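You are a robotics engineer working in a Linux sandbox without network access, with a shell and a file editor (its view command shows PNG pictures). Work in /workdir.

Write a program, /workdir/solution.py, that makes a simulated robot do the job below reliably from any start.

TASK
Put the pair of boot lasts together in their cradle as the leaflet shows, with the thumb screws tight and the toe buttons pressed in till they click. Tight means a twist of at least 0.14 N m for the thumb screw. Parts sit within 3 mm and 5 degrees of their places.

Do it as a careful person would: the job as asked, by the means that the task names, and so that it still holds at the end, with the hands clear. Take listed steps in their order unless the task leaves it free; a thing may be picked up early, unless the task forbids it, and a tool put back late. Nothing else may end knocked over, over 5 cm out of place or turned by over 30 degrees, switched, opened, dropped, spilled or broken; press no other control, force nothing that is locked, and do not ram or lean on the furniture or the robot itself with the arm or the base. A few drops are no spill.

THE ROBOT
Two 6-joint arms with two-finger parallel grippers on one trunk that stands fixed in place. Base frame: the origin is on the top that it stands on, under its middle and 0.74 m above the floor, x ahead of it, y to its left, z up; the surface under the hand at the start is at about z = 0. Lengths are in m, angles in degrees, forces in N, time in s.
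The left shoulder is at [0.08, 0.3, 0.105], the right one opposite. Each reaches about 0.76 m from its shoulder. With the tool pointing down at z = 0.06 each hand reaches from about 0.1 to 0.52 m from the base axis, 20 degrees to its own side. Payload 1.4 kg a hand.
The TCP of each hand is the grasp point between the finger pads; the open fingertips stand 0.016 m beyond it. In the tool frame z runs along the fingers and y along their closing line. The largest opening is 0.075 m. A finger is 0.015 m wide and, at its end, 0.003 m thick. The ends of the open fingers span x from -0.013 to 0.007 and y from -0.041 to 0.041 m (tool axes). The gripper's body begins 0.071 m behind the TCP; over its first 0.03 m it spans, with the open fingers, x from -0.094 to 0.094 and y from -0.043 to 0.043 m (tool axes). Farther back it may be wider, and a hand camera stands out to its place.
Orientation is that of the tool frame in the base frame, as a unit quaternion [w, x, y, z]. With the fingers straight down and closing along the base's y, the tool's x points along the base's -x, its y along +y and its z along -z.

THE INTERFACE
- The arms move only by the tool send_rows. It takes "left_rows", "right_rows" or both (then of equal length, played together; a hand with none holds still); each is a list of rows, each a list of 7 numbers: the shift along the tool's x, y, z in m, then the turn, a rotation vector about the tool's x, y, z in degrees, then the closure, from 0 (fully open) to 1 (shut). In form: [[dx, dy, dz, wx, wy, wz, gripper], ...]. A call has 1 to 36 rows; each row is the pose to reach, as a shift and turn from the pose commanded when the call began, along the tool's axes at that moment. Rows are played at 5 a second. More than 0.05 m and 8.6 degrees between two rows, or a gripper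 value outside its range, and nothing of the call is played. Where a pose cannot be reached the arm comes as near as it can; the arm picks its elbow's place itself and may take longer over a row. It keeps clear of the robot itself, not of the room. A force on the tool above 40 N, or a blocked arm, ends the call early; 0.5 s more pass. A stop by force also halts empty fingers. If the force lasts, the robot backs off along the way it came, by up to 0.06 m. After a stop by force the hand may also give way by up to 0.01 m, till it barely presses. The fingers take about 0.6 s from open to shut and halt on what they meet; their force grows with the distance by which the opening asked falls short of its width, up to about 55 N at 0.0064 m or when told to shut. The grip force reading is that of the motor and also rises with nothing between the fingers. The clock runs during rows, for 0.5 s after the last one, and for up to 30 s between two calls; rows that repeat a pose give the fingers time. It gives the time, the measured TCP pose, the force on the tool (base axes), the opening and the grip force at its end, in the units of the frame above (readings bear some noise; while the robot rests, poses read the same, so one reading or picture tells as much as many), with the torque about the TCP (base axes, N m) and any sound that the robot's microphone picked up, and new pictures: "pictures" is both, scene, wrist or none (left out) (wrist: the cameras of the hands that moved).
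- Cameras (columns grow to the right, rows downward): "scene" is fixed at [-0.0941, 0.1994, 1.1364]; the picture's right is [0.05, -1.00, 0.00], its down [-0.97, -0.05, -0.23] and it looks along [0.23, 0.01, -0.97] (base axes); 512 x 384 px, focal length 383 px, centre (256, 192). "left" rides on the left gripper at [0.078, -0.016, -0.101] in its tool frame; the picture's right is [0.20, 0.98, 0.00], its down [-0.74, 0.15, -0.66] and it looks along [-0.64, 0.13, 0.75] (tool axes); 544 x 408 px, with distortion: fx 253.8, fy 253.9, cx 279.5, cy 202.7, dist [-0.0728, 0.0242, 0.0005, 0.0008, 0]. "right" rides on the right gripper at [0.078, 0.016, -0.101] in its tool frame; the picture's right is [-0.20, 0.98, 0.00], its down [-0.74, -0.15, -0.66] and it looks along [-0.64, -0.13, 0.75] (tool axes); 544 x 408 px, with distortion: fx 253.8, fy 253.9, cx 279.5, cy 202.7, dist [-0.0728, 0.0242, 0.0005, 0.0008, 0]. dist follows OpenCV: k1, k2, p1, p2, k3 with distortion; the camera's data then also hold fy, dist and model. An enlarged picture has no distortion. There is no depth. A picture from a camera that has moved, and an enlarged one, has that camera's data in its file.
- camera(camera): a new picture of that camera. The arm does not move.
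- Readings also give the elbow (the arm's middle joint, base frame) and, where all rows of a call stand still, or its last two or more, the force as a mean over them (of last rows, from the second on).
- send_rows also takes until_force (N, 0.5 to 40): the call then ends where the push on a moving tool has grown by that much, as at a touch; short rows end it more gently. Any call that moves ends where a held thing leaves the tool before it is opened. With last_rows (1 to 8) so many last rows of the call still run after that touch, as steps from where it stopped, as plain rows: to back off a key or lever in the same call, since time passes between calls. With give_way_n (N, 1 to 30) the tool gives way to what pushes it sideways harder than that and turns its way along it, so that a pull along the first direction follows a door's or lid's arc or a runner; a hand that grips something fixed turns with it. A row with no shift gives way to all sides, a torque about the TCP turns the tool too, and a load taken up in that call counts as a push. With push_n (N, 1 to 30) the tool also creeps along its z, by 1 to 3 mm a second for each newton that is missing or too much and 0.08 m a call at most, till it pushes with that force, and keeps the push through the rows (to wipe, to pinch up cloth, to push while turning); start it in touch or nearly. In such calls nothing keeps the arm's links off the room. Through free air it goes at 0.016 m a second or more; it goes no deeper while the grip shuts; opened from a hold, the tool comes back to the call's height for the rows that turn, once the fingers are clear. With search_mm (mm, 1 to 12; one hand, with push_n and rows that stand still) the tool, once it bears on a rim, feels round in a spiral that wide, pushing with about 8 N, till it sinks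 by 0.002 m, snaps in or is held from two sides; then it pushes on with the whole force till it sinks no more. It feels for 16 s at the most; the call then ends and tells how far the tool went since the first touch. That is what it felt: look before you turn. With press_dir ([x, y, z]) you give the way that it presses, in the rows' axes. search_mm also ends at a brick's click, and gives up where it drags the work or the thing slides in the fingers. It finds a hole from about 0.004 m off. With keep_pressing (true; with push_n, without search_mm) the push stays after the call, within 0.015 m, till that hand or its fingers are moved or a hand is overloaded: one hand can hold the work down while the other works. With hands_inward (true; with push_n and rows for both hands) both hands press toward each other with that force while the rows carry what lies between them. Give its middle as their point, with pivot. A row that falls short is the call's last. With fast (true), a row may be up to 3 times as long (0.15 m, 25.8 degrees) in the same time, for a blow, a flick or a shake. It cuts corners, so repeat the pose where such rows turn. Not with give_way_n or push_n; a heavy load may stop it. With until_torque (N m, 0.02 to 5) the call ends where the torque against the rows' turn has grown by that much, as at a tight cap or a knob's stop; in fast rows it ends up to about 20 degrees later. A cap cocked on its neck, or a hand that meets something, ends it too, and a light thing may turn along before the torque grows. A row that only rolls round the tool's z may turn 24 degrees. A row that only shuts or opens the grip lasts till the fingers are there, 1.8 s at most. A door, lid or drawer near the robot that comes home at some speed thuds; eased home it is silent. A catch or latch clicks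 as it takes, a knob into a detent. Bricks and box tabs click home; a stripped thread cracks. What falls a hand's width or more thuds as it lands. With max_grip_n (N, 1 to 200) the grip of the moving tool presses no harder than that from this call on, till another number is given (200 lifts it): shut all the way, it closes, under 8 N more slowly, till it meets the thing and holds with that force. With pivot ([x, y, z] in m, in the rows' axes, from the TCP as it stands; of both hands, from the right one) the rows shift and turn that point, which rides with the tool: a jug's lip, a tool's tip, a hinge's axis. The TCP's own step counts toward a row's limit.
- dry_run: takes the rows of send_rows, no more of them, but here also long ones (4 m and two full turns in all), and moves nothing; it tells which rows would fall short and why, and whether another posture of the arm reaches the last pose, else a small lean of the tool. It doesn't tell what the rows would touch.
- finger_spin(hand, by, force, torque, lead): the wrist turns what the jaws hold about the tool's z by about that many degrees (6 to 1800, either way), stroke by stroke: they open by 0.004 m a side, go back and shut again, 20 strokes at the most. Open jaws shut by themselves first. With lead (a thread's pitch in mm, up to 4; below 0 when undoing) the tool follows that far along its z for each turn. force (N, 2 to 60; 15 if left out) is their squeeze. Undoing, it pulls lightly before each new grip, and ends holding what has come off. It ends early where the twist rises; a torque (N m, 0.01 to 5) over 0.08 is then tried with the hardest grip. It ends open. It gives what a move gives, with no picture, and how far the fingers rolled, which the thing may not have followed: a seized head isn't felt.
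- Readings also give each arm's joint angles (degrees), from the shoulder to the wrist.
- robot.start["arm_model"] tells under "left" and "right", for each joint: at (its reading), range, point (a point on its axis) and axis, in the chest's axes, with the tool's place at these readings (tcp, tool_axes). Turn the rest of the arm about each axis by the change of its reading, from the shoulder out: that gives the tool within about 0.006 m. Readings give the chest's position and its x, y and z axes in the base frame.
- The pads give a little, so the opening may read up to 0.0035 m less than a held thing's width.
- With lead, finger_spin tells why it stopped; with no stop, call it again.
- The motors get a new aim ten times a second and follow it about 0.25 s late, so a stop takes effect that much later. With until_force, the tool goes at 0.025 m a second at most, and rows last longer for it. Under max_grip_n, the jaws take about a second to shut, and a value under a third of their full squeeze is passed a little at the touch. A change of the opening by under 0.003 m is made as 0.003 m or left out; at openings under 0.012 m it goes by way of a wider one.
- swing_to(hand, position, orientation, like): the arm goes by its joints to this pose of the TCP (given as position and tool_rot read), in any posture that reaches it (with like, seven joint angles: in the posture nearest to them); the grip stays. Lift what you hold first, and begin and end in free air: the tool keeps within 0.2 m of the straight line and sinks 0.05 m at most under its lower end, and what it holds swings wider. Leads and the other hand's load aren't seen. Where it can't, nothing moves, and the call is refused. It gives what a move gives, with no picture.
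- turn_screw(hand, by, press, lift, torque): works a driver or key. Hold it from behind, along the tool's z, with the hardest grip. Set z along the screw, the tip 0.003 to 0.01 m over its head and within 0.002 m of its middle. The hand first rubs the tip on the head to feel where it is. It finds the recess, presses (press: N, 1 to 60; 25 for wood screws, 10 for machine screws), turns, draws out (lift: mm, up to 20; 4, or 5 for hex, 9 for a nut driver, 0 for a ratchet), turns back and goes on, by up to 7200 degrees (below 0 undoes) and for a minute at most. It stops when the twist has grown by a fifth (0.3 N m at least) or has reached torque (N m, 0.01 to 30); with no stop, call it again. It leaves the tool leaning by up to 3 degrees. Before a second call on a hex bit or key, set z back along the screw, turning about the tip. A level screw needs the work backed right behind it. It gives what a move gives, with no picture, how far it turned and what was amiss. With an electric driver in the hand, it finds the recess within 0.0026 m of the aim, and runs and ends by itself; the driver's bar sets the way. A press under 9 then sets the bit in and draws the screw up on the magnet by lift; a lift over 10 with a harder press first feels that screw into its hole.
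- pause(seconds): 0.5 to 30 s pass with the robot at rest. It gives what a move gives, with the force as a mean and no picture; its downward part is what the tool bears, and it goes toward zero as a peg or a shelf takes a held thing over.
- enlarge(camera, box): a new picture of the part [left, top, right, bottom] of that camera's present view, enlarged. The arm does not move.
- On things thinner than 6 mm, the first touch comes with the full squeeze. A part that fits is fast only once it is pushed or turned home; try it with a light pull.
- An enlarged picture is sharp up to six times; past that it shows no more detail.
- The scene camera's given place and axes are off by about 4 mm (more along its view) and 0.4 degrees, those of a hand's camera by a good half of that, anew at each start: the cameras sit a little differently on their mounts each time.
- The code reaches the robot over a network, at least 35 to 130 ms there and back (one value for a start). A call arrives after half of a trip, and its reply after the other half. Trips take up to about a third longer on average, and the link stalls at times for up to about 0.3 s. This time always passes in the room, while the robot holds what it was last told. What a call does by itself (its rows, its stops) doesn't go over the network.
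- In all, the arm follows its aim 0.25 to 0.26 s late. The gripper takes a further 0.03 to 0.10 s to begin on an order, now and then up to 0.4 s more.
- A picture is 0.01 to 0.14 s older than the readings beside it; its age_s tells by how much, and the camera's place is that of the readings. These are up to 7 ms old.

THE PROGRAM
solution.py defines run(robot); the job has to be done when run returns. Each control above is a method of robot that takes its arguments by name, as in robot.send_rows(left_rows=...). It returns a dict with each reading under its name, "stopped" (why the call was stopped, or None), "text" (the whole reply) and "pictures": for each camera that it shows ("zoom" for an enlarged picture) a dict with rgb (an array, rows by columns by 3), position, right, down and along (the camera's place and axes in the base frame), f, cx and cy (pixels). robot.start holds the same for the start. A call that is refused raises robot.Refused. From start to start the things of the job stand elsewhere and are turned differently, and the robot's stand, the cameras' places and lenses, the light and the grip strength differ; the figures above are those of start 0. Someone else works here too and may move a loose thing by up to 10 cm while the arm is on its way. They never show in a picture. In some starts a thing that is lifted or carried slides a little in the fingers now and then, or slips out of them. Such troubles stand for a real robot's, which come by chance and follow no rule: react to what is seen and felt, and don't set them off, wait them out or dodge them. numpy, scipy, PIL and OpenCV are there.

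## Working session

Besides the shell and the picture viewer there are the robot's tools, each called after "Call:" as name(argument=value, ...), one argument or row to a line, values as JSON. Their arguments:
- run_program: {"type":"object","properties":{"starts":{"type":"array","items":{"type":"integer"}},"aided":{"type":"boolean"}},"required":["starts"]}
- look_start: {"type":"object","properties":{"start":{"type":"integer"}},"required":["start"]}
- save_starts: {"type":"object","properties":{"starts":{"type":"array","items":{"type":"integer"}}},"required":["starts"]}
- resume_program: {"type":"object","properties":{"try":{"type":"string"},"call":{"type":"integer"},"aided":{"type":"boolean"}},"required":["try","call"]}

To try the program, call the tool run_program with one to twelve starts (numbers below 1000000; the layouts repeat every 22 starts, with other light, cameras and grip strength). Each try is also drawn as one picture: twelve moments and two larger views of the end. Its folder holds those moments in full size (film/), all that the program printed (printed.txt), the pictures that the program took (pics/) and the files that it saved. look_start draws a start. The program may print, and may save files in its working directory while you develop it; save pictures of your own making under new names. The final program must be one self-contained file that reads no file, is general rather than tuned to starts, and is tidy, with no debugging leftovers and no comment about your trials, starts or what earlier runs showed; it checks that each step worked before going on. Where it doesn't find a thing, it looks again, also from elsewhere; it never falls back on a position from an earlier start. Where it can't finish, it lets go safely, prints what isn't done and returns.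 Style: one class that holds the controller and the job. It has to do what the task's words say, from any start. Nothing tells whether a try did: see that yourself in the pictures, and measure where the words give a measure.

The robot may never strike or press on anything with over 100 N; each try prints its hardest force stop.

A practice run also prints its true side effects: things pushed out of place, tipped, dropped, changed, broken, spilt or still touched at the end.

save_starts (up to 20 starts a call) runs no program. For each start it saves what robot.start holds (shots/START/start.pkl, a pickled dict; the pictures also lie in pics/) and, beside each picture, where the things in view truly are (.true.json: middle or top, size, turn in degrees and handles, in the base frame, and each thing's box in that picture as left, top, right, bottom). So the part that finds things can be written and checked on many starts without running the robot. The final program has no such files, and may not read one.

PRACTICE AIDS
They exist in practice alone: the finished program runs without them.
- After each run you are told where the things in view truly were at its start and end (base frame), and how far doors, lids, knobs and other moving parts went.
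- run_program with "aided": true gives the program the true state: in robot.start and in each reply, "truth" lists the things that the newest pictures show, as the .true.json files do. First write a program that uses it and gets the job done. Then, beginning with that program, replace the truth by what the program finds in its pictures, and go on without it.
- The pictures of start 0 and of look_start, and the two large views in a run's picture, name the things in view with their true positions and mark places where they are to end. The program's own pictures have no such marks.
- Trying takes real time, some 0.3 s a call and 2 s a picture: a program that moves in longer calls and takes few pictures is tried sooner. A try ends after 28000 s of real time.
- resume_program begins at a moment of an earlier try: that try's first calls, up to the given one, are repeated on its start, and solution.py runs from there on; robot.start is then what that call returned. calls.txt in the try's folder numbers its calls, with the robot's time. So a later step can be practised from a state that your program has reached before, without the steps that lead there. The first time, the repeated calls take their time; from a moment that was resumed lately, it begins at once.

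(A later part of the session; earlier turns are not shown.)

```bash
cd /workdir; cat src/e_motion.py
```

```text
    # ------------------------------------------------------------------------------- room to move

    def arm_spheres(self, arm, postures, in_hand):
        """Centres and radii of spheres given in the tool frame, followed by those of the arm's links."""
        frames = links(arm.side, postures, self.foot(arm))
        groups = {6: in_hand, **ARM_SPHERES}
        return (np.concatenate([apply(frames[link], spheres[:, :3]) for link, spheres in groups.items()], -2),
                np.concatenate([spheres[:, 3] for spheres in groups.values()]))

    def room(self, arm, without=(), floor=0.0):
        """Everything that this arm has to keep clear of."""
        other = self.arms[arm is self.arms[0]]
        spheres = np.column_stack(self.arm_spheres(other, self.true_posture(other), hand_spheres(other.side, 0.075)))
        clouds = [self.stand, sphere_points(spheres[spheres[:, 3] > 9 * MM] + [0, 0, 0, 0.015]),
                  self.clutter_points()]
        clouds += [apply(thing.pose, thing.shape.points) for thing in self.known()
                   if thing.holder is None and not any(thing is skipped for skipped in without)]
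        return Record(tree=cKDTree(np.concatenate(clouds), balanced_tree=False), floor=floor)

    def gaps(self, arm, postures, room, in_hand):
        """Free distance round each sphere of hand and arm, for each of a stack of true postures."""
        centres, radii = self.arm_spheres(arm, postures, in_hand)
        free = np.minimum(room.tree.query(centres, distance_upper_bound=0.085, eps=0.1)[0], 0.085)
        free = np.minimum(free, np.minimum(centres[..., 2] - room.floor, self.wall - centres[..., 1]))
        upper_arm, hand = links(arm.side, postures, self.foot(arm))[1], slice(len(in_hand))
        local = apply(inverse(upper_arm), centres[..., hand, :])
        local[..., 2] -= np.clip(local[..., 2], 0, 0.264)
        free[..., hand] = np.minimum(free[..., hand], norm(local) - 0.04)
        return free - radii

    def within_limits(self, arm, postures):
        """Degrees that true postures have to spare; negative out of reach or close above the shoulder."""
        spare = np.full(postures.shape[:-1], -99.0)
        sound = ~np.isnan(postures).any(-1)
        q = postures[sound] - arm.errors[OFFSET]
        wrist = links(arm.side, q)
        ahead = np.sum((wrist[4][..., :3, 3] - shoulder(arm.side)) * wrist[0][..., :3, 0], -1)
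        spare[sound] = np.minimum(np.minimum(q - LOWEST, HIGHEST - q).min(-1), (ahead - 0.06) * 300)
        return spare

    def carried(self, arm, opening=None):
        """Spheres of the hand and of what it holds."""
        spheres = hand_spheres(arm.side, arm.opening if opening is None else opening)
        if arm.held is None:
            return spheres
        points = apply(arm.held.pose, thin(arm.held.shape.points, 0.016 if arm.held.kind in MIDDLES else 0.008))
        return np.r_[spheres, np.c_[points, np.full(len(points), 3 * MM)]]

    def free_way(self, arm, start, end, room, in_hand, margin):
        """Whether the straight way in joint space keeps the margin, or no less than its two ends do."""
        shares = np.linspace(0, 1, 3 + int(np.abs(end - start) @ JOINT_LEVERS / 0.03))
        postures = start + np.outer(shares, end - start)
        if self.within_limits(arm, postures)[1:-1].min() < 0:
            return False
        gaps = self.gaps(arm, postures, room, in_hand)
        travel = shares[:, None] * (np.abs(end - start) @ JOINT_LEVERS)
        needed = np.minimum(gaps[0] + 0.1 * travel, gaps[-1] + 0.1 * travel[::-1]) - 3 * MM
        return bool(np.all(gaps >= np.minimum(margin, needed)))

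    def route(self, arm, goal, room, in_hand, margin=0.022):
        """Postures from the present one to the goal by a short free way, or None."""
        start = self.true_posture(arm)
        if self.free_way(arm, start, goal, room, in_hand, margin):
            return [start, goal]
        scales = self.random.uniform(0.15, 1, (900, 1))
        stops = start + self.random.random((900, 1)) * (goal - start)
        stops += scales * (self.random.normal(size=(900, 6)) * [12, 14, 14, 18, 12, 25] + [0, -14, -14, 0, 0, 0])
        stops = stops[self.within_limits(arm, stops) > 2]
        stops = stops[self.gaps(arm, stops, room, in_hand).min(1) > margin + 5 * MM]
        outward, inward = (np.abs(stops - end) @ JOINT_LEVERS for end in (start, goal))
        firsts, lasts = [], []
        for stop in stops[np.argsort(outward + inward)[:90]]:
            first, last = (self.free_way(arm, end, stop, room, in_hand, margin) for end in (start, goal))
            if first and last:
                return [start, stop, goal]
            for a, b in [(stop, b) for b in lasts[:3] if first] + [(a, stop) for a in firsts[:3] if last]:
                if self.free_way(arm, a, b, room, in_hand, margin):
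                    return [start, a, b, goal]
            firsts += [stop] * first
            lasts += [stop] * last
        return None

    # ------------------------------------------------------------------------------- moving

    def resync(self, arm):
        """Make the commanded pose known again, by commanding the pose that the arm reads."""
        arm.command = tool_pose(arm.side, np.clip(arm.q + arm.sag, LOWEST + 0.5, HIGHEST - 0.5))
        x, y, z, w = Rotation.from_matrix(arm.command[:3, :3]).as_quat().tolist()
        try:
            self.note(self.robot.swing_to(hand=arm.name, position=arm.command[:3, 3].tolist(),
                                          orientation=[w, x, y, z], like=np.insert(arm.q, 2, 0).tolist()))
        except self.robot.Refused:
            self.log('resync refused')

    def send(self, arm, commands, **options):
        """Play commanded tool poses as rows; gives the last reply, with 'complete' false if it ended early."""
        for first in range(0, len(commands), 36):
            twists = to_twist(inverse(arm.command) @ commands[first:first + 36])
            rows = np.c_[twists[:, :3], twists[:, 3:] / DEGREE, np.full(len(twists), arm.grip)].tolist()
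            reply = self.note(self.robot.send_rows(**{f'{arm.name}_rows': rows}, pictures='none', **options))
            reply['complete'] = not reply['stopped'] and 'out of reach' not in reply['text']
            if not reply['complete']:
                arm.command = tool_pose(arm.side, arm.q + arm.sag)
                break
            arm.command = commands[first:first + 36][-1]
        return reply

    def commands_for(self, arm, postures):
        """Tool poses to command so that the arm truly passes through these postures, and the last readings due."""
        lead, sense, leads, senses = np.zeros(6), arm.sense, [], []
        for step in np.diff(postures, axis=0, prepend=self.true_posture(arm)[None]):
            lead, sense = np.clip(lead + 6 * step, -1, 1), np.clip(sense + 5 * step, -1, 1)
            leads.append(lead)
            senses.append(sense)
        readings = postures - self.misreading(arm, postures, np.array(senses))
        aims = np.clip(readings + arm.sag + STICKING * np.array(leads), LOWEST + 0.3, HIGHEST - 0.3)
        return tool_pose(arm.side, aims), readings[-1]

    def paced(self, commands, speed):
        """Rows along a finely sampled way that start and end gently; speed is in metres a second."""
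        steps = to_twist(inverse(commands[:-1]) @ commands[1:])
        rows = np.maximum(norm(steps[:, :3]) / (speed / 5), norm(steps[:, 3:]) / (min(8, 2 + 30 * speed) * DEGREE))
        rows = np.r_[0, np.cumsum(rows + 1e-9)]
        count = int(np.ceil(rows[-1] + min(1.3, rows[-1])))
        pace = np.minimum(1, 0.55 * np.minimum(np.arange(count) + 1, count - np.arange(count) - 0.2))
        where = np.interp(np.cumsum(pace) / pace.sum() * rows[-1], rows, np.arange(len(rows)))
        before = np.minimum(where.astype(int), len(steps) - 1)
        return commands[before] @ from_twist(steps[before] * (where - before)[:, None])

    def follow(self, arm, legs, speed, learn=1.0, **options):
        """Move along legs of finely sampled true postures, and learn that share of the arm's sag at the end."""
        commands, due = self.commands_for(arm, np.concatenate(legs))
        rows, last = [], arm.command
        for leg in np.split(commands, np.cumsum([len(leg) for leg in legs[:-1]], dtype=int)):
            miss = to_twist(inverse(leg[0]) @ last)
            rows.append(self.paced(leg @ from_twist(np.outer(np.linspace(1, 0, len(leg)), miss)), speed))
            last = rows[-1][-1]
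        reply = self.send(arm, np.concatenate(rows + [last[None]]), **options)
        if reply['complete']:
            arm.sag = np.clip(arm.sag + learn * (due - arm.q), -6, 6)
        else:
            self.resync(arm)
        return reply

    def steer(self, arm, goals, speed=0.05, learn=0.6, **options):
        """Move the tool straight through one or more poses; false if they are out of reach or the arm is stopped."""
        tools = np.r_[self.tool(arm)[None], np.reshape(goals, (-1, 4, 4))]
        legs = [self.postures(arm, blend(a, b, np.linspace(0, 1, 12))) for a, b in zip(tools, tools[1:])]
        if np.isnan(legs).any():
            return False
        return self.follow(arm, legs, speed, learn, **options)['complete']

    def travel(self, arm, goal, room=None, speed=0.22):
        """Go to a true posture through free air; false if there is no way or the arm was stopped."""
        room, in_hand = room or self.room(arm), self.carried(arm, max(arm.opening, FULL_OPENING * (1 - arm.grip)))
        stops = self.route(arm, goal, room, in_hand) or self.route(arm, goal, room, in_hand, 0.012)
        if stops is None:
            return False
        return self.follow(arm, [np.linspace(a, b, 40) for a, b in zip(stops, stops[1:])], speed, 0.85)['complete']

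    def set_opening(self, arm, opening):
        grip = 1 - min(opening / FULL_OPENING, 1)
        if abs(grip - arm.grip) > 0.01:
            arm.grip = grip
            self.send(arm, np.stack([arm.command] * 3))

    def park(self, arm):
        """Lift an arm out of the way of the other one and of the fixed camera."""
        goal = np.array([0 if arm.side > 0 else 20, -10, 60, 70, 90, 0.0]) + arm.errors[OFFSET]
        return np.abs(self.true_posture(arm) - goal).max() < 4 or self.travel(arm, goal)

    def wake(self, arm):
        """Shut the fingers and rise from the pose in which the arm was left."""
        self.resync(arm)
        arm.grip = 1.0
        self.follow(arm, [np.linspace(self.true_posture(arm), [0 if arm.side > 0 else 20, -10, 60, 70, 90, 0], 40)], 0.2)
```

```bash
cd /workdir; cat src/f_search.py
```

```text
    # ------------------------------------------------------------------------------- looking

    def photograph(self, source):
        """A new picture; it also tells more of how the table's colour looks to this camera."""
        view = self.view_of(source, self.robot.camera(camera=source.name)['pictures'][source.name])
        places = CELLS[8:68:2, 20:158:2].reshape(-1, 3)
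        places = places[(seen_at(view, view.open, places) > 0) & (self.support(places) == 0)]
        if len(places) > 50 and len(source.samples) < 12:
            samples = sample(shades(view), project(view, apply(inverse(view.camera), places))[None])[0]
            source.samples.append(samples[(norm(samples[:, :2] - [0.06, -0.18]) < 0.16) & (samples[:, 2] > 4)])
            samples = np.concatenate(source.samples + [source.table[None]])
            source.table = np.median(samples, 0)
            for width in (0.06, 0.04, 0.03):
                source.table = np.exp(-(norm((samples - source.table)[:, :2]) / width) ** 2) @ np.c_[
                    samples, np.ones(len(samples))]
                source.table = source.table[:3] / source.table[3]
        return view

    def zoom(self, view, points):
        """An enlarged picture round these points of the room, or None if it would show no more than the view."""
        pixels = project(view, apply(inverse(view.camera), points))
        pixels = pixels[in_picture(view, pixels, 0)]
        if len(pixels) == 0:
            return None
        low, high = pixels.min(0), pixels.max(0)
        half = view.size / 2 * max(1 / 5, np.max((high - low + 24) / view.size))
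        if half[0] > 0.4 * view.size[0]:
            return None
        middle = np.clip((low + high) / 2, half, view.size - half)
        box = np.r_[np.ceil(middle - half), np.floor(middle + half)].astype(int).tolist()
        reply = self.robot.enlarge(camera=view.source.name, box=box)
        return self.view_of(view.source, reply['pictures']['zoom'])

    def showing(self, view, thing, place):
        """Shares of a thing's telling surface that show its own colour and the ground's; zeros if it is hidden."""
        points = thing.shape.points
        if thing.kind in ('screw', 'thimble'):
            points = points[points[:, 2] > (-5 if thing.kind == 'screw' else 3.5) * MM]
        points = apply(place, points[::1 + len(points) // 250])
        shown = in_picture(view, project(view, points)) & ~hidden(points, self.blockers(view, thing, place))
        if shown.mean() < (0.1 if thing.kind not in PROFILES else 0.3):
            return 0, 0
        points = apply(view.camera, points[shown])
        return seen_at(view, tint(view, thing.colour), points).mean(), seen_at(view, ground(view), points).mean()

    def convincing(self, view, thing, fit):
        if fit is None or fit.share < 0.4 or fit.matched.sum() < 14:
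            return False
        own, bare = self.showing(view, thing, fit.place)
        return bare < 0.5 if thing.kind == 'thimble' else own > 0.5 or thing.kind == 'cradle'

    def track(self, view, things):
        """Follow things in a view, the largest first, and give up those that have left their place."""
        seen = []
        for thing in sorted(things, key=lambda thing: -len(thing.shape.points)):
            fit = self.measure(view, thing)
            if self.convincing(view, thing, fit):
                self.absorb(view, thing, fit)
                seen.append(thing.name)
            elif fit and thing.kind != 'cradle' and thing.holder is None and self.aim_doubt(view) < 1:
                if self.showing(view, thing, self.expect(view, thing)[0])[1] > 0.7:
                    thing.pose, thing.seated, self.views = None, False, []
        return seen

    def observe(self, source):
        """Take a picture, follow what is known in it and seek what is not."""
        view = self.photograph(source)
        view.seen = self.track(view, self.known())
        source.sightings += bool(view.seen)
        self.views = self.views[-20:] + [view]
        self.unmapped.append(view)
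        if self.cradle.pose is None:
            self.seek_cradle(view)
        elif source is not self.scene:
            self.seek_blocks()
            self.seek_small_parts(view)
            self.tick_off(view)
        self.map_room()
        return view

    # ------------------------------------------------------------------------------- the map of the table

    def support(self, places):
        """Height of the table or the cradle under these places."""
        heights = np.zeros(len(places))
        if self.cradle.pose is not None:
            local = apply(inverse(self.cradle.pose), places)[:, :2]
            on_plate = np.all(np.abs(local) < PLATE * MM, 1)
            heights[on_plate] = np.where(in_pocket(local[on_plate]), POCKET_FLOOR, PLATE_TOP) * MM
        return heights

    def map_room(self):
        """Room is clear where a well-aimed picture shows the ground through it, and where known things lie."""
        aimed = [self.cradle.pose is not None and self.aim_doubt(view) < 0.9 for view in self.unmapped]
        for view in [view for view, good in zip(self.unmapped, aimed) if good]:
            fixed = view.source is self.scene
            plate = silhouette(view, apply(inverse(view.camera) @ self.cradle.pose, self.cradle.shape.triangles))
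            bare = cv2.medianBlur(np.maximum(tint(view, 'table'), ground(view) & cv2.dilate(plate, np.ones((7, 7)))), 3)
            bare = cv2.erode(bare & view.open, np.ones((7, 7) if fixed else (3, 3)))
            points = layers(ROOM_LEVELS)
            self.clear |= (seen_at(view, bare, points) > 0.5) & (fixed | (norm(points - view.camera[:3, 3]) < 0.65))
            slope = np.linspace(0.03, 0.09, 7)[:, None, None] * [1, 0, LEAFLET_SLOPE] + CELLS[0] * [0, 1, 0]
            self.no_leaflet |= seen_at(view, bare, slope + [self.far + 0.015, 0, 0]).mean(0) > 0.55
        self.unmapped = [view for view, good in zip(self.unmapped, aimed) if not good][-8:]
        for thing in self.known():
            if thing.holder is None:
                self.clear |= footprint(apply(thing.pose, thing.shape.points))
        rows = np.flatnonzero(self.clear[0].sum(0) >= 8)
        self.wall = max(self.wall, CELLS[0, rows.max(initial=0), 1] + CELL / 2)
        self.clutter = None

    def leaflet_columns(self):
        return cv2.morphologyEx(np.uint8(~self.no_leaflet), cv2.MORPH_OPEN, np.ones((19, 1)))[:, 0] > 0

    def clutter_points(self):
        """Points on what may stand about besides the parts: small things, the sloping leaflets, the back wall."""
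        if self.clutter is None:
            filled = np.logical_and.accumulate(~self.clear)
            inner = np.stack([cv2.erode(layer.astype(np.uint8), np.ones((3, 3))) > 0 for layer in filled])
            inner &= np.r_[filled[1:], filled[:1] & False]
            slopes = grid(np.arange(0, 0.2, 0.008), CELLS[0, self.leaflet_columns(), 1])
            self.clutter = np.r_[layers(ROOM_LEVELS + 4 * MM)[filled & ~inner],
                                 np.c_[slopes + [self.far, 0], slopes[:, 0] * LEAFLET_SLOPE],
                                 grid([self.far + 0.28], CELLS[0, ::3, 1], np.arange(0, 0.5, 0.024))]
        return self.clutter

    # ------------------------------------------------------------------------------- finding things

    def seek_cradle(self, view):
        """The cradle is the large brown rectangle before the robot."""
        points = layers([PLATE_TOP * MM])
        evidence = seen_at(view, tint(view, 'brown') & view.open, points)
        evidence -= seen_at(view, tint(view, 'table') & view.open, points)
        evidence *= (points[..., 0] > -0.03) & (points[..., 0] < 0.6)
        places = grid(np.arange(-0.176, 0.18, CELL), np.arange(-0.144, 0.15, CELL), [0])
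        inside = np.all(np.abs(places[:, :2]) < PLATE * MM, 1)
        score, place = next(best_matches(np.float32(evidence), np.where(inside, 1, -0.4) / inside.sum(), places,
                                         range(-24, 25, 3)))[0]
        if score < 0.3:
            return
        doubt = self.aim_doubt(view)
        self.put(self.cradle, place, (10 + 5 * doubt, 10 + 5 * doubt, 0.3), (0.05, 0.05, 3 + doubt))
        if self.track(view, [self.cradle]) or view.source is self.scene:
            self.far = apply(self.cradle.pose, self.cradle.shape.sparse)[:, 0].max()
        else:
            self.cradle.pose = None

    def missing(self, kinds):
        return [part for part in self.parts if part.pose is None and part.kind in kinds]

    def seek_blocks(self):
        """Match the missing blocks to the room that looks green from every side, and check them by their edges."""
        views = [view for view in self.views if self.missing(MIDDLES) and view.source is not self.scene
                 and self.aim_doubt(view) < 1.5]
        if not views:
            return
        points = layers(BLOCK_LEVELS)
        green, other = np.zeros((2, *points.shape[:-1]), np.float32)
        for view in views:
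            covered = [apply(inverse(view.camera) @ self.world_pose(part), part.shape.triangles)
                       for part in self.known() if part.kind in MIDDLES]
            usable = view.open & ~silhouette(view, np.concatenate(covered + [np.zeros((0, 3, 3))]))
            weight = ramp(norm(points - view.camera[:3, 3]), 0.8, 0.3)
            green += weight * seen_at(view, tint(view, 'green') & usable, points)
            other += weight * seen_at(view, (ground(view) | tint(view, 'pale')) & usable, points)
        evidence = (green - 2 * other) / (green + 2 * other + 0.2)
        for part in self.known():
            if part.kind in MIDDLES and part.holder is None:
                evidence[:, footprint(apply(part.pose, part.shape.points))] = -0.5
        for kind, pair in ((kind, self.pair(kind)) for kind in MIDDLES if self.missing([kind])):
            for matches in best_matches(evidence, *block_template(self.missing([kind])[0].shape), range(0, 360, 10)):
                matches = [place for score, place in matches if score > max(0.4, 0.75 * matches[0][0])]
                if matches and self.check_block(pair, matches, views):
                    return self.seek_blocks()

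    def pair(self, kind):
        return [part for part in self.parts if part.kind == kind]

    def check_block(self, pair, matches, views):
        """Fit both mirror forms at the best matches, in the views that show most; keep the one that convinces."""
        tried, outcomes = [], []
        for place in matches:
            if len(tried) == 3 or any(norm(rotation_vector(inverse(place) @ old)) < 25 * DEGREE for old in tried):
                continue
            tried.append(place)
            points = apply(place, pair[0].shape.sparse)
            shown = np.array([seen_at(view, tint(view, 'green') & view.open, points).mean() for view in views])
            merit = ramp(shown, 0.6, 1) / [norm(view.camera[:3, 3] - place[:3, 3]) for view in views]
            best = [views[i] for i in np.argsort(-merit)[:2] if merit[i] > max(1, 0.6 * merit.max())]
            for part in pair if any(view is late for view in best for late in views[-2:]) else []:
                fits = [self.try_at(view, part, place, (5, 5, 0.3), (0.2, 0.2, 7)) for view in best]
                shares = [fit.share if self.convincing(view, part, fit) else 0 for view, fit in zip(best, fits)]
                if max(shares) > 0:
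                    chosen = int(np.argmax(shares))
                    outcomes.append((np.mean(shares), part, best[chosen], fits[chosen]))
        outcomes.sort(key=lambda outcome: -outcome[0])
        if not outcomes:
            return False
        self.log(pair[0].kind, [(o[1].name[0], round(float(o[0]), 2)) for o in outcomes])
        share, part, view, fit = outcomes[0]
        if share < 0.55 or part.holder or part.seated or any(
                rival is not part and other > share - 0.12 for other, rival, *_ in outcomes):
            return False
        if part.pose is not None:
            part.pose = None
            return False
        self.put(part, level(view.camera @ fit.place, 0), (10, 10, 0.2), (0.1, 0.1, 5))
        self.absorb(view, part, fit)
        return True

    def seek_small_parts(self, view):
        """Enlarge each patch that may be a missing small part, and try the part there in each way it can rest."""
        for colour in sorted({part.colour for part in self.missing(PROFILES) if self.aim_doubt(view) < 1.5}):
            wanted = [part for part in self.missing(PROFILES) if part.colour == colour]
            clue, size = CLUES[wanted[0].kind]
            _, _, stats, middles = cv2.connectedComponentsWithStats(np.uint8(tint(view, clue or colour) > 128))
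            for pixel, area in zip(middles[1:], stats[1:, 4]):
                spot = at_height(view, pixel, (RESTS[wanted[0].kind][0][1] + 3) * MM)
                distance = norm(spot - view.camera[:3, 3])
                if not (0.3 < area * (distance / MM / view.focal) ** 2 / size < 3.3 and distance < 0.55
                        and self.promising(view, wanted[0], spot)):
                    continue
                close = self.zoom(view, spot + grid(*[[-1, 1]] * 2, [0]) * 1.1 * norm(wanted[0].shape.points).max())
                if not self.check_small_part(close or view, wanted[0], spot):
                    self.dismissed.append((colour, spot, distance))
                elif wanted.pop(0) and not wanted:
                    break

    def promising(self, view, part, spot):
        """Whether a patch is worth a closer look: its surroundings fit, and it is neither known nor dismissed."""
        core, rim, around = (spot + circle(0, 0, 0, radius) * MM for radius in (2, 8, 16 + 5 * (part.kind == 'screw')))
        if seen_at(view, view.open, around).mean() < 0.85 or seen_at(view, ground(view), around).mean() < 0.25:
            return False
        if part.kind == 'thimble':
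            dark, bright = (seen_at(view, view.rgb[..., 1], ring) for ring in (core, rim))
            if np.percentile(dark, 85) > 0.6 * np.percentile(bright, 15) or seen_at(
                    view, tint(view, 'green'), rim).mean() > 0.4:
                return False
        distance = norm(spot - view.camera[:3, 3])
        return not any(other.colour == part.colour and norm(self.world_pose(other)[:2, 3] - spot[:2]) < 0.02
                       for other in self.known()) and sum(
            1 if distance < 0.75 * far else 1.5 for colour, old, far in self.dismissed
            if colour == part.colour and norm(old - spot) < 0.015) < 3

    def resting(self, part, view, pixel):
        """Poses in which a small part may rest with its telling patch on a pixel."""
        for tilt, height in RESTS[part.kind]:
            spot = at_height(view, pixel, height * MM)
            spot = at_height(view, pixel, height * MM + self.support(spot[None])[0])
            for yaw in range(0, 360, 24) if 0 < tilt < 180 else [0]:
                place = shift(*spot) @ turn(Z, yaw) @ turn(Y, tilt)
                if part.kind == 'screw' and 0 < tilt < 180:
                    head, tip = self.support(apply(place, np.array([[0, 0, 0], [0, 0, -0.055]])))
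                    place = place @ turn(Y, (tip - head) / 0.055 / DEGREE)
                yield place @ shift(0, 0, PATCH_SHIFTS[part.kind] * MM)

    def check_small_part(self, view, part, spot):
        pixel, fits = project(view, apply(inverse(view.camera), spot[None]))[0], []
        places = list(self.resting(part, view, pixel))
        tried = [self.try_at(view, part, place, (1, 1, 2.5), (2, 2, 9)) for place in places]
        for fit in tried:
            if self.convincing(view, part, fit):
                proof = fit.matched[fit.points[:, 2] > 3.5 * MM if part.kind == 'thimble' else fit.points[:, 2] < -7 * MM]
                if len(proof) == 0 or proof.mean() > (0.55 if part.kind == 'thimble' else 0.35):
                    fits.append(fit)
        fit = max(fits, key=lambda fit: (fit.matched - 0.3).sum(), default=None)
        self.log(part.name, spot, fit and round(fit.share, 2), len(fits))
        if fit is None or fit.share < 0.48:
            return False
        place = places[[other is fit for other in tried].index(True)]
        even = np.ptp(self.support(apply(place, part.shape.sparse) * 1.0)) == 0 and place[2, 3] < 0.055
        self.put(part, place, (15, 15, 0.5 if even else 3), (1.5, 1.5, 30) if even and place[2, 2] > 0.9 else (6, 6, 30))
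        self.absorb(view, part, fit)
        return True

    def log(self, *items):
        pass

    # ------------------------------------------------------------------------------- where to look from

    def lookouts(self, arm, room, around=None):
        """Random free postures of an arm with closed fingers; near a place in the room if one is given."""
        q = self.random.uniform([-150, -35, 25, 15, 40, -110], [150, 60, 150, 84, 140, 110], (20000, 6))
        q = q[self.within_limits(arm, q) > 3]
        tools = self.tool(arm, q)
        cameras = tools @ self.mount(arm)
        keep = (cameras[:, 2, 2] < -0.35) & (tools[:, 2, 3] > room.floor + 0.04) & (tools[:, 1, 3] < self.wall)
        if around is not None:
            seen = apply(inverse(cameras), around[None])[:, 0]
            keep &= (seen[:, 2] > 0.7 * norm(seen)) & (seen[:, 1] < 0)
            keep &= norm(seen) <= np.sort(norm(seen[keep]))[:900].max(initial=0)
        q = q[keep][:1500]
        return q[self.gaps(arm, q, room, self.carried(arm, 0.0)).min(1) > 0.025][:500]

    def sight(self, arm, postures, points):
        """Pixels to the millimetre at which each posture's camera would show each point; 0 where it would not."""
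        cameras = self.tool(arm, postures) @ self.mount(arm)
        seen = apply(inverse(cameras), points).astype(np.float32)
        depth = np.maximum(seen[..., 2], 0.02)
        across, down = seen[..., 0] / depth, seen[..., 1] / depth
        shown = (np.abs(across) < 0.9) & (down > -0.68) & (down < np.minimum(0.35, 1.2 * np.abs(across) - 0.3))
        spheres = [(0.06, 0.3 * side, z, 0.045) for side in (1, -1) for z in (0.03, 0.1)]
        spheres += [(-0.27 * z, 0, z, 0.045) for z in (0.03, 0.1, 0.17)]
        spheres += [(*centre, radius) for thing in self.known() if thing.kind in MIDDLES and thing.holder is None
                    for centre, radius in zip(apply(thing.pose, BULK[thing.kind][:, :3]), BULK[thing.kind][:, 3])]
        spheres = np.array(spheres)
        spheres = spheres[np.max(norm(spheres[:, None, :3] - points), 1) > 1.3 * spheres[:, 3]]
        own, radii = self.arm_spheres(arm, postures, np.zeros((0, 4)))
        centres = apply(inverse(cameras), np.concatenate([np.tile(spheres[:, :3], (len(own), 1, 1)), own[:, :3]], 1))
        distance, rays = norm(seen), unit(seen)
        for centre, radius in zip(np.moveaxis(centres.astype(np.float32), 1, 0), np.r_[spheres[:, 3], radii]):
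            along = (rays @ centre[..., None])[..., 0]
            shown &= (along < 0) | (along > distance) | (np.sum(centre ** 2, -1)[:, None] - along ** 2 > radius ** 2)
        steepness = np.clip((cameras[:, None, 2, 3] - points[:, 2]) / distance, 0, 1)
        return shown * 0.254 / distance * np.sqrt(steepness)

    def tick_off(self, view):
        """Places need less searching once a picture has shown them, above all if it showed them bare."""
        shown = ramp(self.sight(view.source, self.true_posture(view.source)[None], PLACES)[0], 0.25, 0.7)
        bare = seen_at(view, cv2.erode(ground(view) & view.open, np.ones((9, 9))), PLACES)
        self.unsearched *= 1 - shown * (0.4 + 0.55 * bare) * (self.aim_doubt(view) < 1.5)

    def scan(self, arm, places, needs, count, enough=lambda: False, around=None):
        """Look at places from up to so many sides, each time from where most of the present needs are met."""
        used = []
        while len(used) < count and not enough():
            self.set_opening(arm, 0.0)
            room = self.room(arm, floor=SAFE_HEIGHT if self.missing(MIDDLES) else 0.05)
            postures, weights = self.lookouts(arm, room, around), needs()
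            wanted = np.flatnonzero(weights > 0.3 * np.quantile(weights, 0.97) * self.random.random(len(weights)))
            if len(wanted) == 0 or len(postures) == 0:
                return
            wanted = self.random.permutation(wanted)[:500]
            gains = ramp(self.sight(arm, postures, places[wanted]), 0.25, 0.75) @ weights[wanted]
            cameras = self.tool(arm, postures) @ self.mount(arm)
            for camera in used:
                gains *= ramp(norm(cameras[:, :3, 3] - camera[:3, 3]) + 0.2 * norm(cameras[:, :3, 2] - camera[:3, 2]),
                              0.04, 0.2)
            order = np.argsort(-gains / (1.5 + np.abs(postures - arm.q) @ JOINT_LEVERS))[:4]
            if gains[order[0]] < 0.03 * weights[wanted].sum() or not any(
                    self.travel(arm, postures[i], room) for i in order):
                return
            used.append(self.observe(arm).camera)

    def employ(self, arm):
        """Get an arm ready to work: the other one is parked, and this one has seen enough to know how it stands."""
        self.park(self.arms[arm is self.arms[0]])
        marks = np.concatenate([apply(thing.pose, thing.shape.sparse[::4]) for thing in self.known()
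                                if thing.holder is None])
        self.scan(arm, marks, lambda: np.ones(len(marks)), 5, lambda: arm.sightings >= 2)

    def find_cradle(self):
        self.observe(self.scene)
        ahead = (np.abs(PLACES[:, :2] - [0.3, 0]) < [0.15, 0.5]).all(1)
        for arm in self.arms:
            self.scan(arm, PLACES, lambda: 1.0 * ahead, 8, lambda: self.cradle.pose is not None)
            self.park(arm)
        return self.cradle.pose is not None

    def search(self, likely, rounds=3):
        """Search the table for the missing parts with either arm; likely weighs the places."""
        def needs():
            taken = footprint(np.concatenate([apply(thing.pose, thing.shape.points) for thing in self.known()
                                              if thing.kind in MIDDLES] + [CELLS[0, :1]]))
            taken[CELLS[:, 0, 0] > self.far + 0.02] |= self.leaflet_columns() & self.no_leaflet.any()
            return self.unsearched * likely * ~taken[6:-10:3, ::3].ravel() * (PLACES[:, 1] < self.wall + 0.06)

        for _ in range(rounds):
            for arm in sorted(self.arms, key=lambda arm: -arm.side * (likely @ PLACES[:, 1])):
                if not self.missing(COLOURS):
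                    return True
                self.employ(arm)
                self.scan(arm, PLACES, needs, 10, lambda: not self.missing(COLOURS))
            self.unsearched = np.sqrt(self.unsearched) + 0.1
            likely = likely + 0.05
        return not self.missing(COLOURS)
```

```bash
cd /workdir; cat dev/lib.py dev/t.py dev/mock.py dev/rec.py dev/tm.py dev/x2.py dev/ed.py; ls runs; python3 dev/lay.py | head -60
```

```text
import glob,sys,pickle,time,os
sys.path.insert(0,'/workdir')
from tools_montage import montage
_src=''.join(open(f).read() for f in sorted(glob.glob('/workdir/src/[a-w]_*.py')))
open('/workdir/tmp/all_src.py','w').write(_src)
exec(compile(_src,'/workdir/tmp/all_src.py','exec'))
np.set_printoptions(precision=3,suppress=True,linewidth=170)
class Fake:
    def __init__(s,st): s.start=st
def show(view,fits,sc=1.5,gamma=.8):
    im=cv2.resize((255*(view.rgb[...,::-1]/255.)**gamma).astype(np.uint8),None,fx=sc,fy=sc,interpolation=cv2.INTER_CUBIC)
    for f in fits:
        if f is None:continue
        U=(project(view,apply(f.place,f.points))+.5)*sc-.5
        for u,m in zip(U,f.matched):
            if abs(u).max()<3000:cv2.circle(im,tuple(np.round(u*16).astype(int).tolist()),12,(0,255,255) if m>.4 else (0,0,255),-1,cv2.LINE_AA,4)
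        cv2.putText(im,'%.2f'%f.share,tuple(np.median(U,0).astype(int).tolist()),0,.5,(255,0,255),2)
    return im
KINDS={'forepart':'fore','heel part':'heel','instep block':'instep'}
def truth_pose(J,th):
    "-> thing,pose for green parts"
    n=th['name'].split(' ',1)
    if n[-1] not in KINDS:return None,None
    t=[p for p in J.parts if p.name==n[0]+' '+KINDS[n[1]]][0];P=t.shape.points;c=(P.min(0)+P.max(0))/2
    return t,shift(*th['centre'])@turn(Z,th['yaw'])@shift(*-c)
def load(run):
    L,T=pickle.load(open(glob.glob(f'/workdir/runs/{run}*/log.pkl')[0] if '_' not in run else f'/workdir/runs/{run}/log.pkl','rb'))
    for e in L:
        for p in e['pictures'].values():p['rgb']=cv2.imdecode(p['rgb'],-1)
    return L,T
def report(J,T):
    out=['cradle %s sd %s wall %.3f'%(np.round(J.cradle.pose[:3,3]*1000),np.sqrt(np.diag(J.doubt)[J.cradle.slot[:2]]).round(4)*1000,J.wall)]
    for th in T:
        t,P=truth_pose(J,th)
        if t:out.append(t.name[0]+t.kind[0]+(' MISSING' if t.pose is None else ' %s %.1f'%(np.round((J.world_pose(t)[:3,3]-P[:3,3])*1000).astype(int),rotation_vector(inverse(P)@J.world_pose(t))[2]/DEGREE)))
    for p in J.parts[6:]:
        if p.pose is None:out.append(p.name+' MISSING');continue
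        W=J.world_pose(p);z=np.array(PROFILES[p.kind])[:,1];c=apply(W,np.array([[0,0,(z.min()+z.max())/2*MM]]))[0]
        th=min([t for t in T if p.kind in t['name']] or T,key=lambda t:norm(t['centre']-c))
        out.append('%s%s %s tilt %d/%d'%(p.name[0],p.kind[0],np.round((c-th['centre'])*1000).astype(int),np.arccos(W[2,2].clip(-1,1))/DEGREE,th.get('tilt',0)))
    return '; '.join(out)
def mapimg(J,sc=4):
    h=np.logical_and.accumulate(~J.clear).sum(0);im=cv2.applyColorMap((h*50).astype(np.uint8),cv2.COLORMAP_JET)
    c=J.clutter_points();c=c[(c[:,2]>.06)&(c[:,0]<J.far+.25)]
    if len(c):im[footprint(c)]=200
    im=cv2.resize(im,None,fx=sc,fy=sc,interpolation=0)
    for t in J.known():
        for u in ((apply(J.world_pose(t),t.shape.points)[:,:2]-CELLS[0,0,:2])/CELL*sc+sc/2).astype(int).tolist():cv2.circle(im,u[::-1],0,(60,90,140) if t.kind=='cradle' else (0,255,0) if t.kind in MIDDLES else (255,255,255),-1)
    return np.ascontiguousarray(im[::-1,::-1])
class Replay:
    "feeds logged pictures; a zoom is the logged one if it covers the box's middle, else an upscaled crop"
    def __init__(s,L): s.L=L;s.start=L[0];s.i=0
    def camera(s,camera): return s.L[s.i]
    def enlarge(s,camera,box):
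        c=np.add(box[:2],box[2:])/2
        for e in s.L[s.i+1:]:
            if e['call']!='enlarge':break
            b=e['kw']['box']
            if norm(np.add(b[:2],b[2:])/2-c)<.15*(b[2]-b[0]):return e
        p=dict(s.L[s.i]['pictures'][camera]);v=make_view(p);x0,y0,x1,y1=box;k=544/(x1-x0)
        p.pop('dist',0);p['rgb']=cv2.resize(v.rgb[y0:y1,x0:x1],(544,int(round((y1-y0)*k))),interpolation=cv2.INTER_CUBIC);p['f']*=k;p['cx']=(p['cx']-x0)*k;p['cy']=(p['cy']-y0)*k
        return {'pictures':{'zoom':p}}
def replay(L,hook=None,log=None,end=None,prep=None):
    R=Replay(L);J=LastAssembler(R)
    if log:J.log=log
    if prep:prep(J)
    for i,e in enumerate(L[1:end],1):
        R.i=i
        if 'left_opening' in e:J.note(e)
        elif e['call']=='camera':
            v=J.observe({'scene':J.scene,'left':J.arms[0],'right':J.arms[1]}[e['kw']['camera']]);v.i=i
            if hook:hook(J,v,e)
    return J
from lib import *
L,T=load(sys.argv[1]);ims=[];lab=[];last=[set()]
def hook(J,v,e):
    k={t.name for t in J.known()};new=k-last[0];lost=last[0]-k;last[0]=k
    print('%d%s%d'%(v.i,v.source.name[0],len(v.seen)),*['+'+n for n in new],*['-'+n for n in lost],end=' | ')
    ims.append(v.rgb[...,::-1].copy());lab.append(str(v.i))
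J=replay(L,hook,end=int(sys.argv[2]) if len(sys.argv)>2 else None);print();print(report(J,T))
montage(ims,'/workdir/tmp/m.png',7,.42,lab);cv2.imwrite('/workdir/tmp/map.png',mapimg(J,5))
"kinematic stand-in for the robot, to shake out coding errors"
from lib import *
class Mock:
    class Refused(Exception):pass
    def __init__(s,n):
        s.start=pickle.load(open(f'/workdir/shots/{n}/start.pkl','rb'));s.st=dict(s.start);s.n=0;s.rows=0
        s.T={h:tool_pose(sd,np.delete(s.st[h+'_joint angles'],2)) for h,sd in SIDES.items()}
        import json;s.st['truth']=s.start['truth']=json.load(open(f'/workdir/shots/{n}/pics/000_scene.true.json'))['things']
    def rep(s,p={}):
        for h,sd in SIDES.items():s.st[h+'_joint angles']=np.insert(posture(sd,s.T[h]),2,0).tolist()
        return {**s.st,'stopped':None,'text':'','pictures':p}
    def swing_to(s,hand,position,orientation,like):
        s.T[hand]=tool_pose(SIDES[hand],np.delete(like,2));return s.rep()
    def send_rows(s,**kw):
        for h in SIDES:
            if h+'_rows' in kw:
                r=np.array(kw[h+'_rows']);P=from_twist(np.c_[r[:,:3],r[:,3:6]*DEGREE]);d=to_twist(inverse(np.r_[np.eye(4)[None],P[:-1]])@P)
                assert len(r)<=36 and norm(d[:,:3]).max()<.05 and norm(d[:,3:]).max()<8.6*DEGREE,(norm(d[:,:3]).max(),norm(d[:,3:]).max()/DEGREE)
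                s.T[h]=s.T[h]@P[-1];s.rows+=len(r);s.st[h+'_opening']=.075*(1-r[-1,6])
        return s.rep()
    def pic(s,c):
        p=dict(s.start['pictures'][c])
        if c!='scene':C=s.T[c]@camera_mount(SIDES[c]);p.update(position=C[:3,3],right=C[:3,0],down=C[:3,1],along=C[:3,2])
        return p
    def camera(s,camera):return {'text':'','pictures':{camera:s.pic(camera)}}
    def enlarge(s,camera,box):return {'text':'','pictures':{'zoom':s.pic(camera)}}


import pickle, time
np.set_printoptions(precision=3,suppress=True,linewidth=170)
class Rec:
    "logs all calls"
    def __init__(s,robot):
        s.r=robot;s.start=robot.start;s.Refused=robot.Refused;s.log=[];s.tag='';s.truth={};s.add('start',{},robot.start)
    def add(s,n,kw,r):
        for th in r.get('truth') or []:
            key=[k for k,t in s.truth.items() if t['name']==th['name'] and (np.linalg.norm(np.subtract(t['centre'],th['centre']))<.01 or th['name'] not in('thumb screw','steel thimble','leaflet','black tread block'))]
            s.truth[key[0] if key else len(s.truth)]=th
        e=dict(r);e['call']=n;e['kw']=kw;e['tag']=s.tag;e.pop('arm_model',None)
        e['pictures']={k:{**p,'rgb':cv2.imencode('.png',p['rgb'])[1]} for k,p in (r.get('pictures') or {}).items()}
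        s.log.append(e)
    def __getattr__(s,n):
        def f(**kw):
            r=getattr(s.r,n)(**kw);s.add(n,kw,r)
            if r.get('stopped') or 'out of reach' in r['text']:print('STOP',len(s.log)-1,s.tag,r.get('stopped'),[l[:150] for l in r['text'].split('\n') if 'reach' in l][:1])
            return r
        return f
    def save(s): pickle.dump((s.log,list(s.truth.values())),open('log.pkl','wb'))
def run(robot):
    R=Rec(robot)
    try: go(R)
    finally: R.save()
from mock import *
exec(open('rec.py').read());exec(open(sys.argv[1]).read())
os.chdir('/workdir/tmp');M=Mock(int(sys.argv[2]));t=time.time();run(M);print('rows',M.rows,time.time()-t)
def go(R):
    J=LastAssembler(R);t0=time.time();ev=[];J.log=lambda *a:ev.append((len(R.log),a))
    for a in J.arms:J.wake(a)
    R.tag='survey';J.survey()
    print('survey',round(time.time()-t0),'s',sum(e['call']=='camera' for e in R.log),'views',sum(e['call']=='enlarge' for e in R.log),'zooms; missing',[p.name for p in J.missing(COLOURS)])
    J.log=J.robot=None;pickle.dump(ev,open('ev.pkl','wb'));J.robot=R;J.log=lambda *a:0
    a=J.arms[0];c=J.cradle.pose[:3,3]
    if abs(c[1]-.28)>.02:return
    T=shift(c[0]-.03,c[1],.115)@turn(Y,-15)@DOWN;q=posture(1,T)
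    if not J.travel(a,q,J.room(a)):print('no way');return
    q0=posture(1,a.command);down=posture(1,shift(0,0,-.004)@a.command)-q0;back=np.where(np.abs(down)>.1,-np.sign(down),1)*np.array([.7,.7,.7,1.2,1.2,1.2])
    def mv(Q,tag):
        R.tag=tag;J.send(a,tool_pose(1,np.array(Q)));J.observe(a)
    rg=np.random.default_rng(1);sz=np.array([.15,.15,.15,.25,.25,.25])
    for k in range(5):mv([q0+back]*3+[q0+back/2,q0,q0],'same')
    for k in range(8):q=q0+rg.normal(size=6)*sz;mv([q+back]*3+[q+back/2,q,q],'sameoff')
    for k in range(8):q=q0+rg.normal(size=6)*sz;mv([q,q],'direct')
    for k in range(6):q=q0+rg.normal(size=6)*sz;mv([q+f*np.array([.5,.5,.5,1,1,1]) for f in (1,1,-.7,-.7,.45,.45,-.25,-.25,0,0)],'dither')
def edit(p,*pairs):
    p='/workdir/src/'+p if '/' not in p else p
    s=open(p).read()
    for a,b in pairs:
        assert s.count(a)==1,(p,s.count(a),a)
        s=s.replace(a,b)
    open(p,'w').write(s)
def between(p,a,b,new):
    p='/workdir/src/'+p if '/' not in p else p
    s=open(p).read();i=s.index(a);j=s.index(b,i) if b else len(s);open(p,'w').write(s[:i]+new+s[j:])
def append(p,new):
    open('/workdir/src/'+p,'a').write(new)
002_start1
003_start8
004_start8
005_start11
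005_start13
005_start19
005_start2
005_start5
005_start8
006_start10
006_start11
006_start8
007_start4
008_start10
008_start12
008_start8
009_start11
009_start4
010_start11
011_start13
011_start16
011_start7
011_start8
012_start16
013_start11
0 [-0.09  0.2   1.14] LF(74,127|-10.0) LH(362,82|-168.0) LI(532,-30|-150.0) RF(93,451|162.0) RH(398,465|-177.0) RI(470,619|145.0) T(120,-83,21|-118.0/0) T(295,252,26|95.0/0) S(240,660,8|4.0/81) S(417,200,16|-149.0/89)
1 [-0.31  0.34  1.44] Bb(113,598,7|23.0/90) leaf(597,-350|-90.0) leaf(600,382|-91.0) LF(196,188|-10.0) LH(372,179|175.0) LI(487,79|-166.0) RF(243,569|167.0) RH(417,574|177.0) RI(426,694|-167.0) T(113,422,21|-69.0/0) T(141,93,21|-92.0/0) S(123,695,7|117.0/81) S(264,58,36|55.0/8)
2 [ 0.06 -0.63  0.7 ] Bb(339,538,7|-114.0/90) LF(252,-20|-177.0) LH(417,-14|-177.0) LI(509,-109|177.0) Br(250,-202,7|97.0/90) RF(221,396|170.0) RH(417,374|177.0) RI(523,487|-165.0) T(156,65,21|162.0/0) T(292,124,26|80.0/0) S(72,174,8|28.0/81) S(106,-125,7|-179.0/81)
3 [-0.27 -0.5   0.72] leaf(547,230|-90.0) LF(202,30|-177.0) LH(367,36|-177.0) LI(392,-60|-174.0) Br(290,-130,7|-118.0/90) RF(54,485|-157.0) RH(302,415|-179.0) RI(349,571|-157.0) T(124,187,21|-165.0/0) T(128,257,21|18.0/0) S(54,96,7|145.0/81) S(450,508,8|106.0/81)
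4 [-0.09  0.31  1.1 ] Bb(307,416,10|-147.0/180) LF(188,103|-37.0) LH(417,86|-177.0) LI(456,-57|-178.0) Br(217,-110,7|79.0/90) RF(114,487|59.0) RH(376,471|-160.0) RI(455,619|176.0) T(129,611,21|-69.0/0) T(316,70,21|-19.0/0) S(305,559,7|57.0/81) S(405,159,15|-61.0/97)
5 [-0.26 -0.48  0.81] leaf(547,-400|-90.0) LF(81,127|-16.0) LH(354,172|-173.0) LI(363,-6|-178.0) Br(271,261,12|-97.0/90) RF(136,527|41.0) RH(360,506|165.0) RI(377,649|179.0) T(249,299,26|-6.0/0) T(451,24,21|-115.0/0) S(221,201,14|-52.0/95) S(495,587,8|-155.0/81)
6 [-0.1   0.04  0.63] leaf(597,-350|-90.0) leaf(597,380|-90.0) LF(213,202|168.0) LH(417,186|-177.0) LI(474,83|-170.0) RF(206,569|-28.0) RH(406,566|-176.0) RI(467,672|150.0) T(372,9,21|-143.0/0) T(422,752,21|13.0/0) S(63,102,8|-160.0/81) S(330,751,7|67.0/81)
7 [-0.49 -0.69  0.93] LF(202,-70|-177.0) LH(367,-64|-177.0) LI(398,-198|-154.0) Br(222,65,12|26.0/90) RF(211,329|-79.0) RH(367,324|177.0) RI(440,447|165.0) T(-15,308,21|127.0/0) T(98,74,21|-66.0/0) S(52,-103,7|173.0/81) S(157,210,15|141.0/89)
8 [0.04 0.2  1.13] Bb(332,282,19|152.0/90) LF(232,102|40.0) LH(417,86|-177.0) LI(436,-65|176.0) Br(322,-126,7|-113.0/90) RF(195,475|26.0) RH(414,467|174.0) RI(498,579|-178.0) T(139,671,21|-114.0/0) T(391,150,21|-2.0/0) S(235,236,15|174.0/87)
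9 [ 0.03 -0.5   0.91] Bb(139,187,7|-92.0/90) LF(229,-182|128.0) LH(403,-149|-178.0) LI(519,-285|152.0) Br(450,-25,12|147.0/90) RF(254,265|-1.0) RH(417,224|177.0) RI(487,340|-179.0) T(115,92,21|33.0/0) T(368,73,26|53.0/0) S(101,-36,7|-151.0/81) S(198,170,8|-142.0/81)
10 [-0.34  0.23  1.41] Bb(142,616,7|-179.0/90) LF(246,98|45.0) LH(417,86|-177.0) LI(457,-54|159.0) Br(421,146,7|106.0/90) RF(174,487|165.0) RH(417,474|177.0) RI(471,595|-159.0) T(111,105,21|77.0/0) T(390,646,21|116.0/0) S(205,657,8|127.0/81) S(389,209,16|-74.0/89)
11 [-0.27  0.19  1.42] Bb(306,360,12|113.0/90) LF(252,80|-177.0) LH(417,86|-177.0) LI(467,-43|-173.0) Br(374,150,7|-43.0/90) RF(67,556|-45.0) RH(307,453|-178.0) RI(413,558|-173.0) T(184,479,21|153.0/0) T(341,235,26|-139.0/0) S(74,135,7|164.0/81) S(442,639,8|-19.0/81)
12 [-0.16  0.42  1.45] Bb(229,340,12|91.0/90) LF(125,116|176.0) LH(391,79|12.0) LI(401,-71|169.0) Br(511,-23,7|-166.0/90) RF(123,505|-146.0) RH(341,450|9.0) RI(498,610|-156.0) T(157,-29,21|-90.0/0) T(178,319,21|21.0/0) S(251,212,14|-140.0/85) S(381,335,16|-102.0/89)
13 [-0.21 -0.46  0.83] Bb(166,261,7|178.0/90) LF(169,80|3.0) LH(381,95|-17.0) LI(469,-38|176.0) Br(212,217,12|-150.0/90) RF(183,500|-5.0) RH(378,464|172.0) RI(427,564|-174.0) T(387,-93,21|126.0/0) T(573,615,21|1.0/0) S(220,-80,7|-151.0/81) S(577,540,7|-53.0/81)
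14 [ 0.03 -0.46  0.86] Bb(227,223,12|-97.0/90) LF(202,-7|-41.0) LH(387,-1|175.0) LI(400,-105|-177.0) Br(217,170,19|-38.0/90) RF(208,391|153.0) RH(417,374|177.0) RI(496,500|-175.0) T(288,222,26|93.0/0) S(262,575,7|-99.0/81)
15 [-0.32 -0.55  0.71] leaf(547,-400|-90.0) leaf(547,330|-90.0) LF(112,165|176.0) LH(367,136|-177.0) LI(388,8|-163.0) Br(174,-21,7|-132.0/90) RF(40,477|72.0) RH(335,516|-23.0) T(-19,636,21|62.0/0) T(57,76,21|-69.0/0) S(268,-41,8|-34.0/81) S(345,372,16|-137.0/89)
16 [-0.37 -0.78  1.48] Bb(525,621,7|85.0/90) leaf(588,373|-92.0) leaf(597,-350|-90.0) LF(210,197|26.0) LH(395,172|-171.0) LI(422,64|174.0) RF(74,455|145.0) RH(392,544|163.0) T(300,769,21|156.0/0) T(341,10,21|-46.0/0) S(409,339,13|-4.0/81)
17 [-0.17 -0.43  0.88] Bb(122,145,7|46.0/90) LF(184,-116|71.0) LH(411,-105|-179.0) LI(427,-194|-176.0) Br(521,-241,7|137.0/90) RF(244,296|172.0) RH(417,274|177.0) RI(531,380|-173.0) T(92,77,21|4.0/0) T(143,188,21|81.0/0) S(68,-102,7|100.0/81) S(230,470,8|41.0/81)
18 [-0.67 -0.97  1.06] leaf(587,473|-87.0) leaf(597,-350|-90.0) LF(213,212|177.0) LH(417,186|-177.0) LI(407,60|-179.0) Br(513,104,7|123.0/90) RF(99,524|60.0) RH(381,583|-174.0) T(237,94,21|-127.0/0) S(105,723,8|44.0/81) S(597,112,8|-142.0/81)
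19 [-0.39 -0.57  0.32] Bb(246,124,12|179.0/90) LF(212,-135|-156.0) LH(399,-103|-172.0) LI(477,-212|-164.0) Br(484,-280,7|88.0/90) RF(213,256|-163.0) RH(417,274|177.0) RI(443,379|-174.0) T(372,-184,21|-134.0/0) T(441,448,21|62.0/0) S(331,45,16|59.0/89)
```

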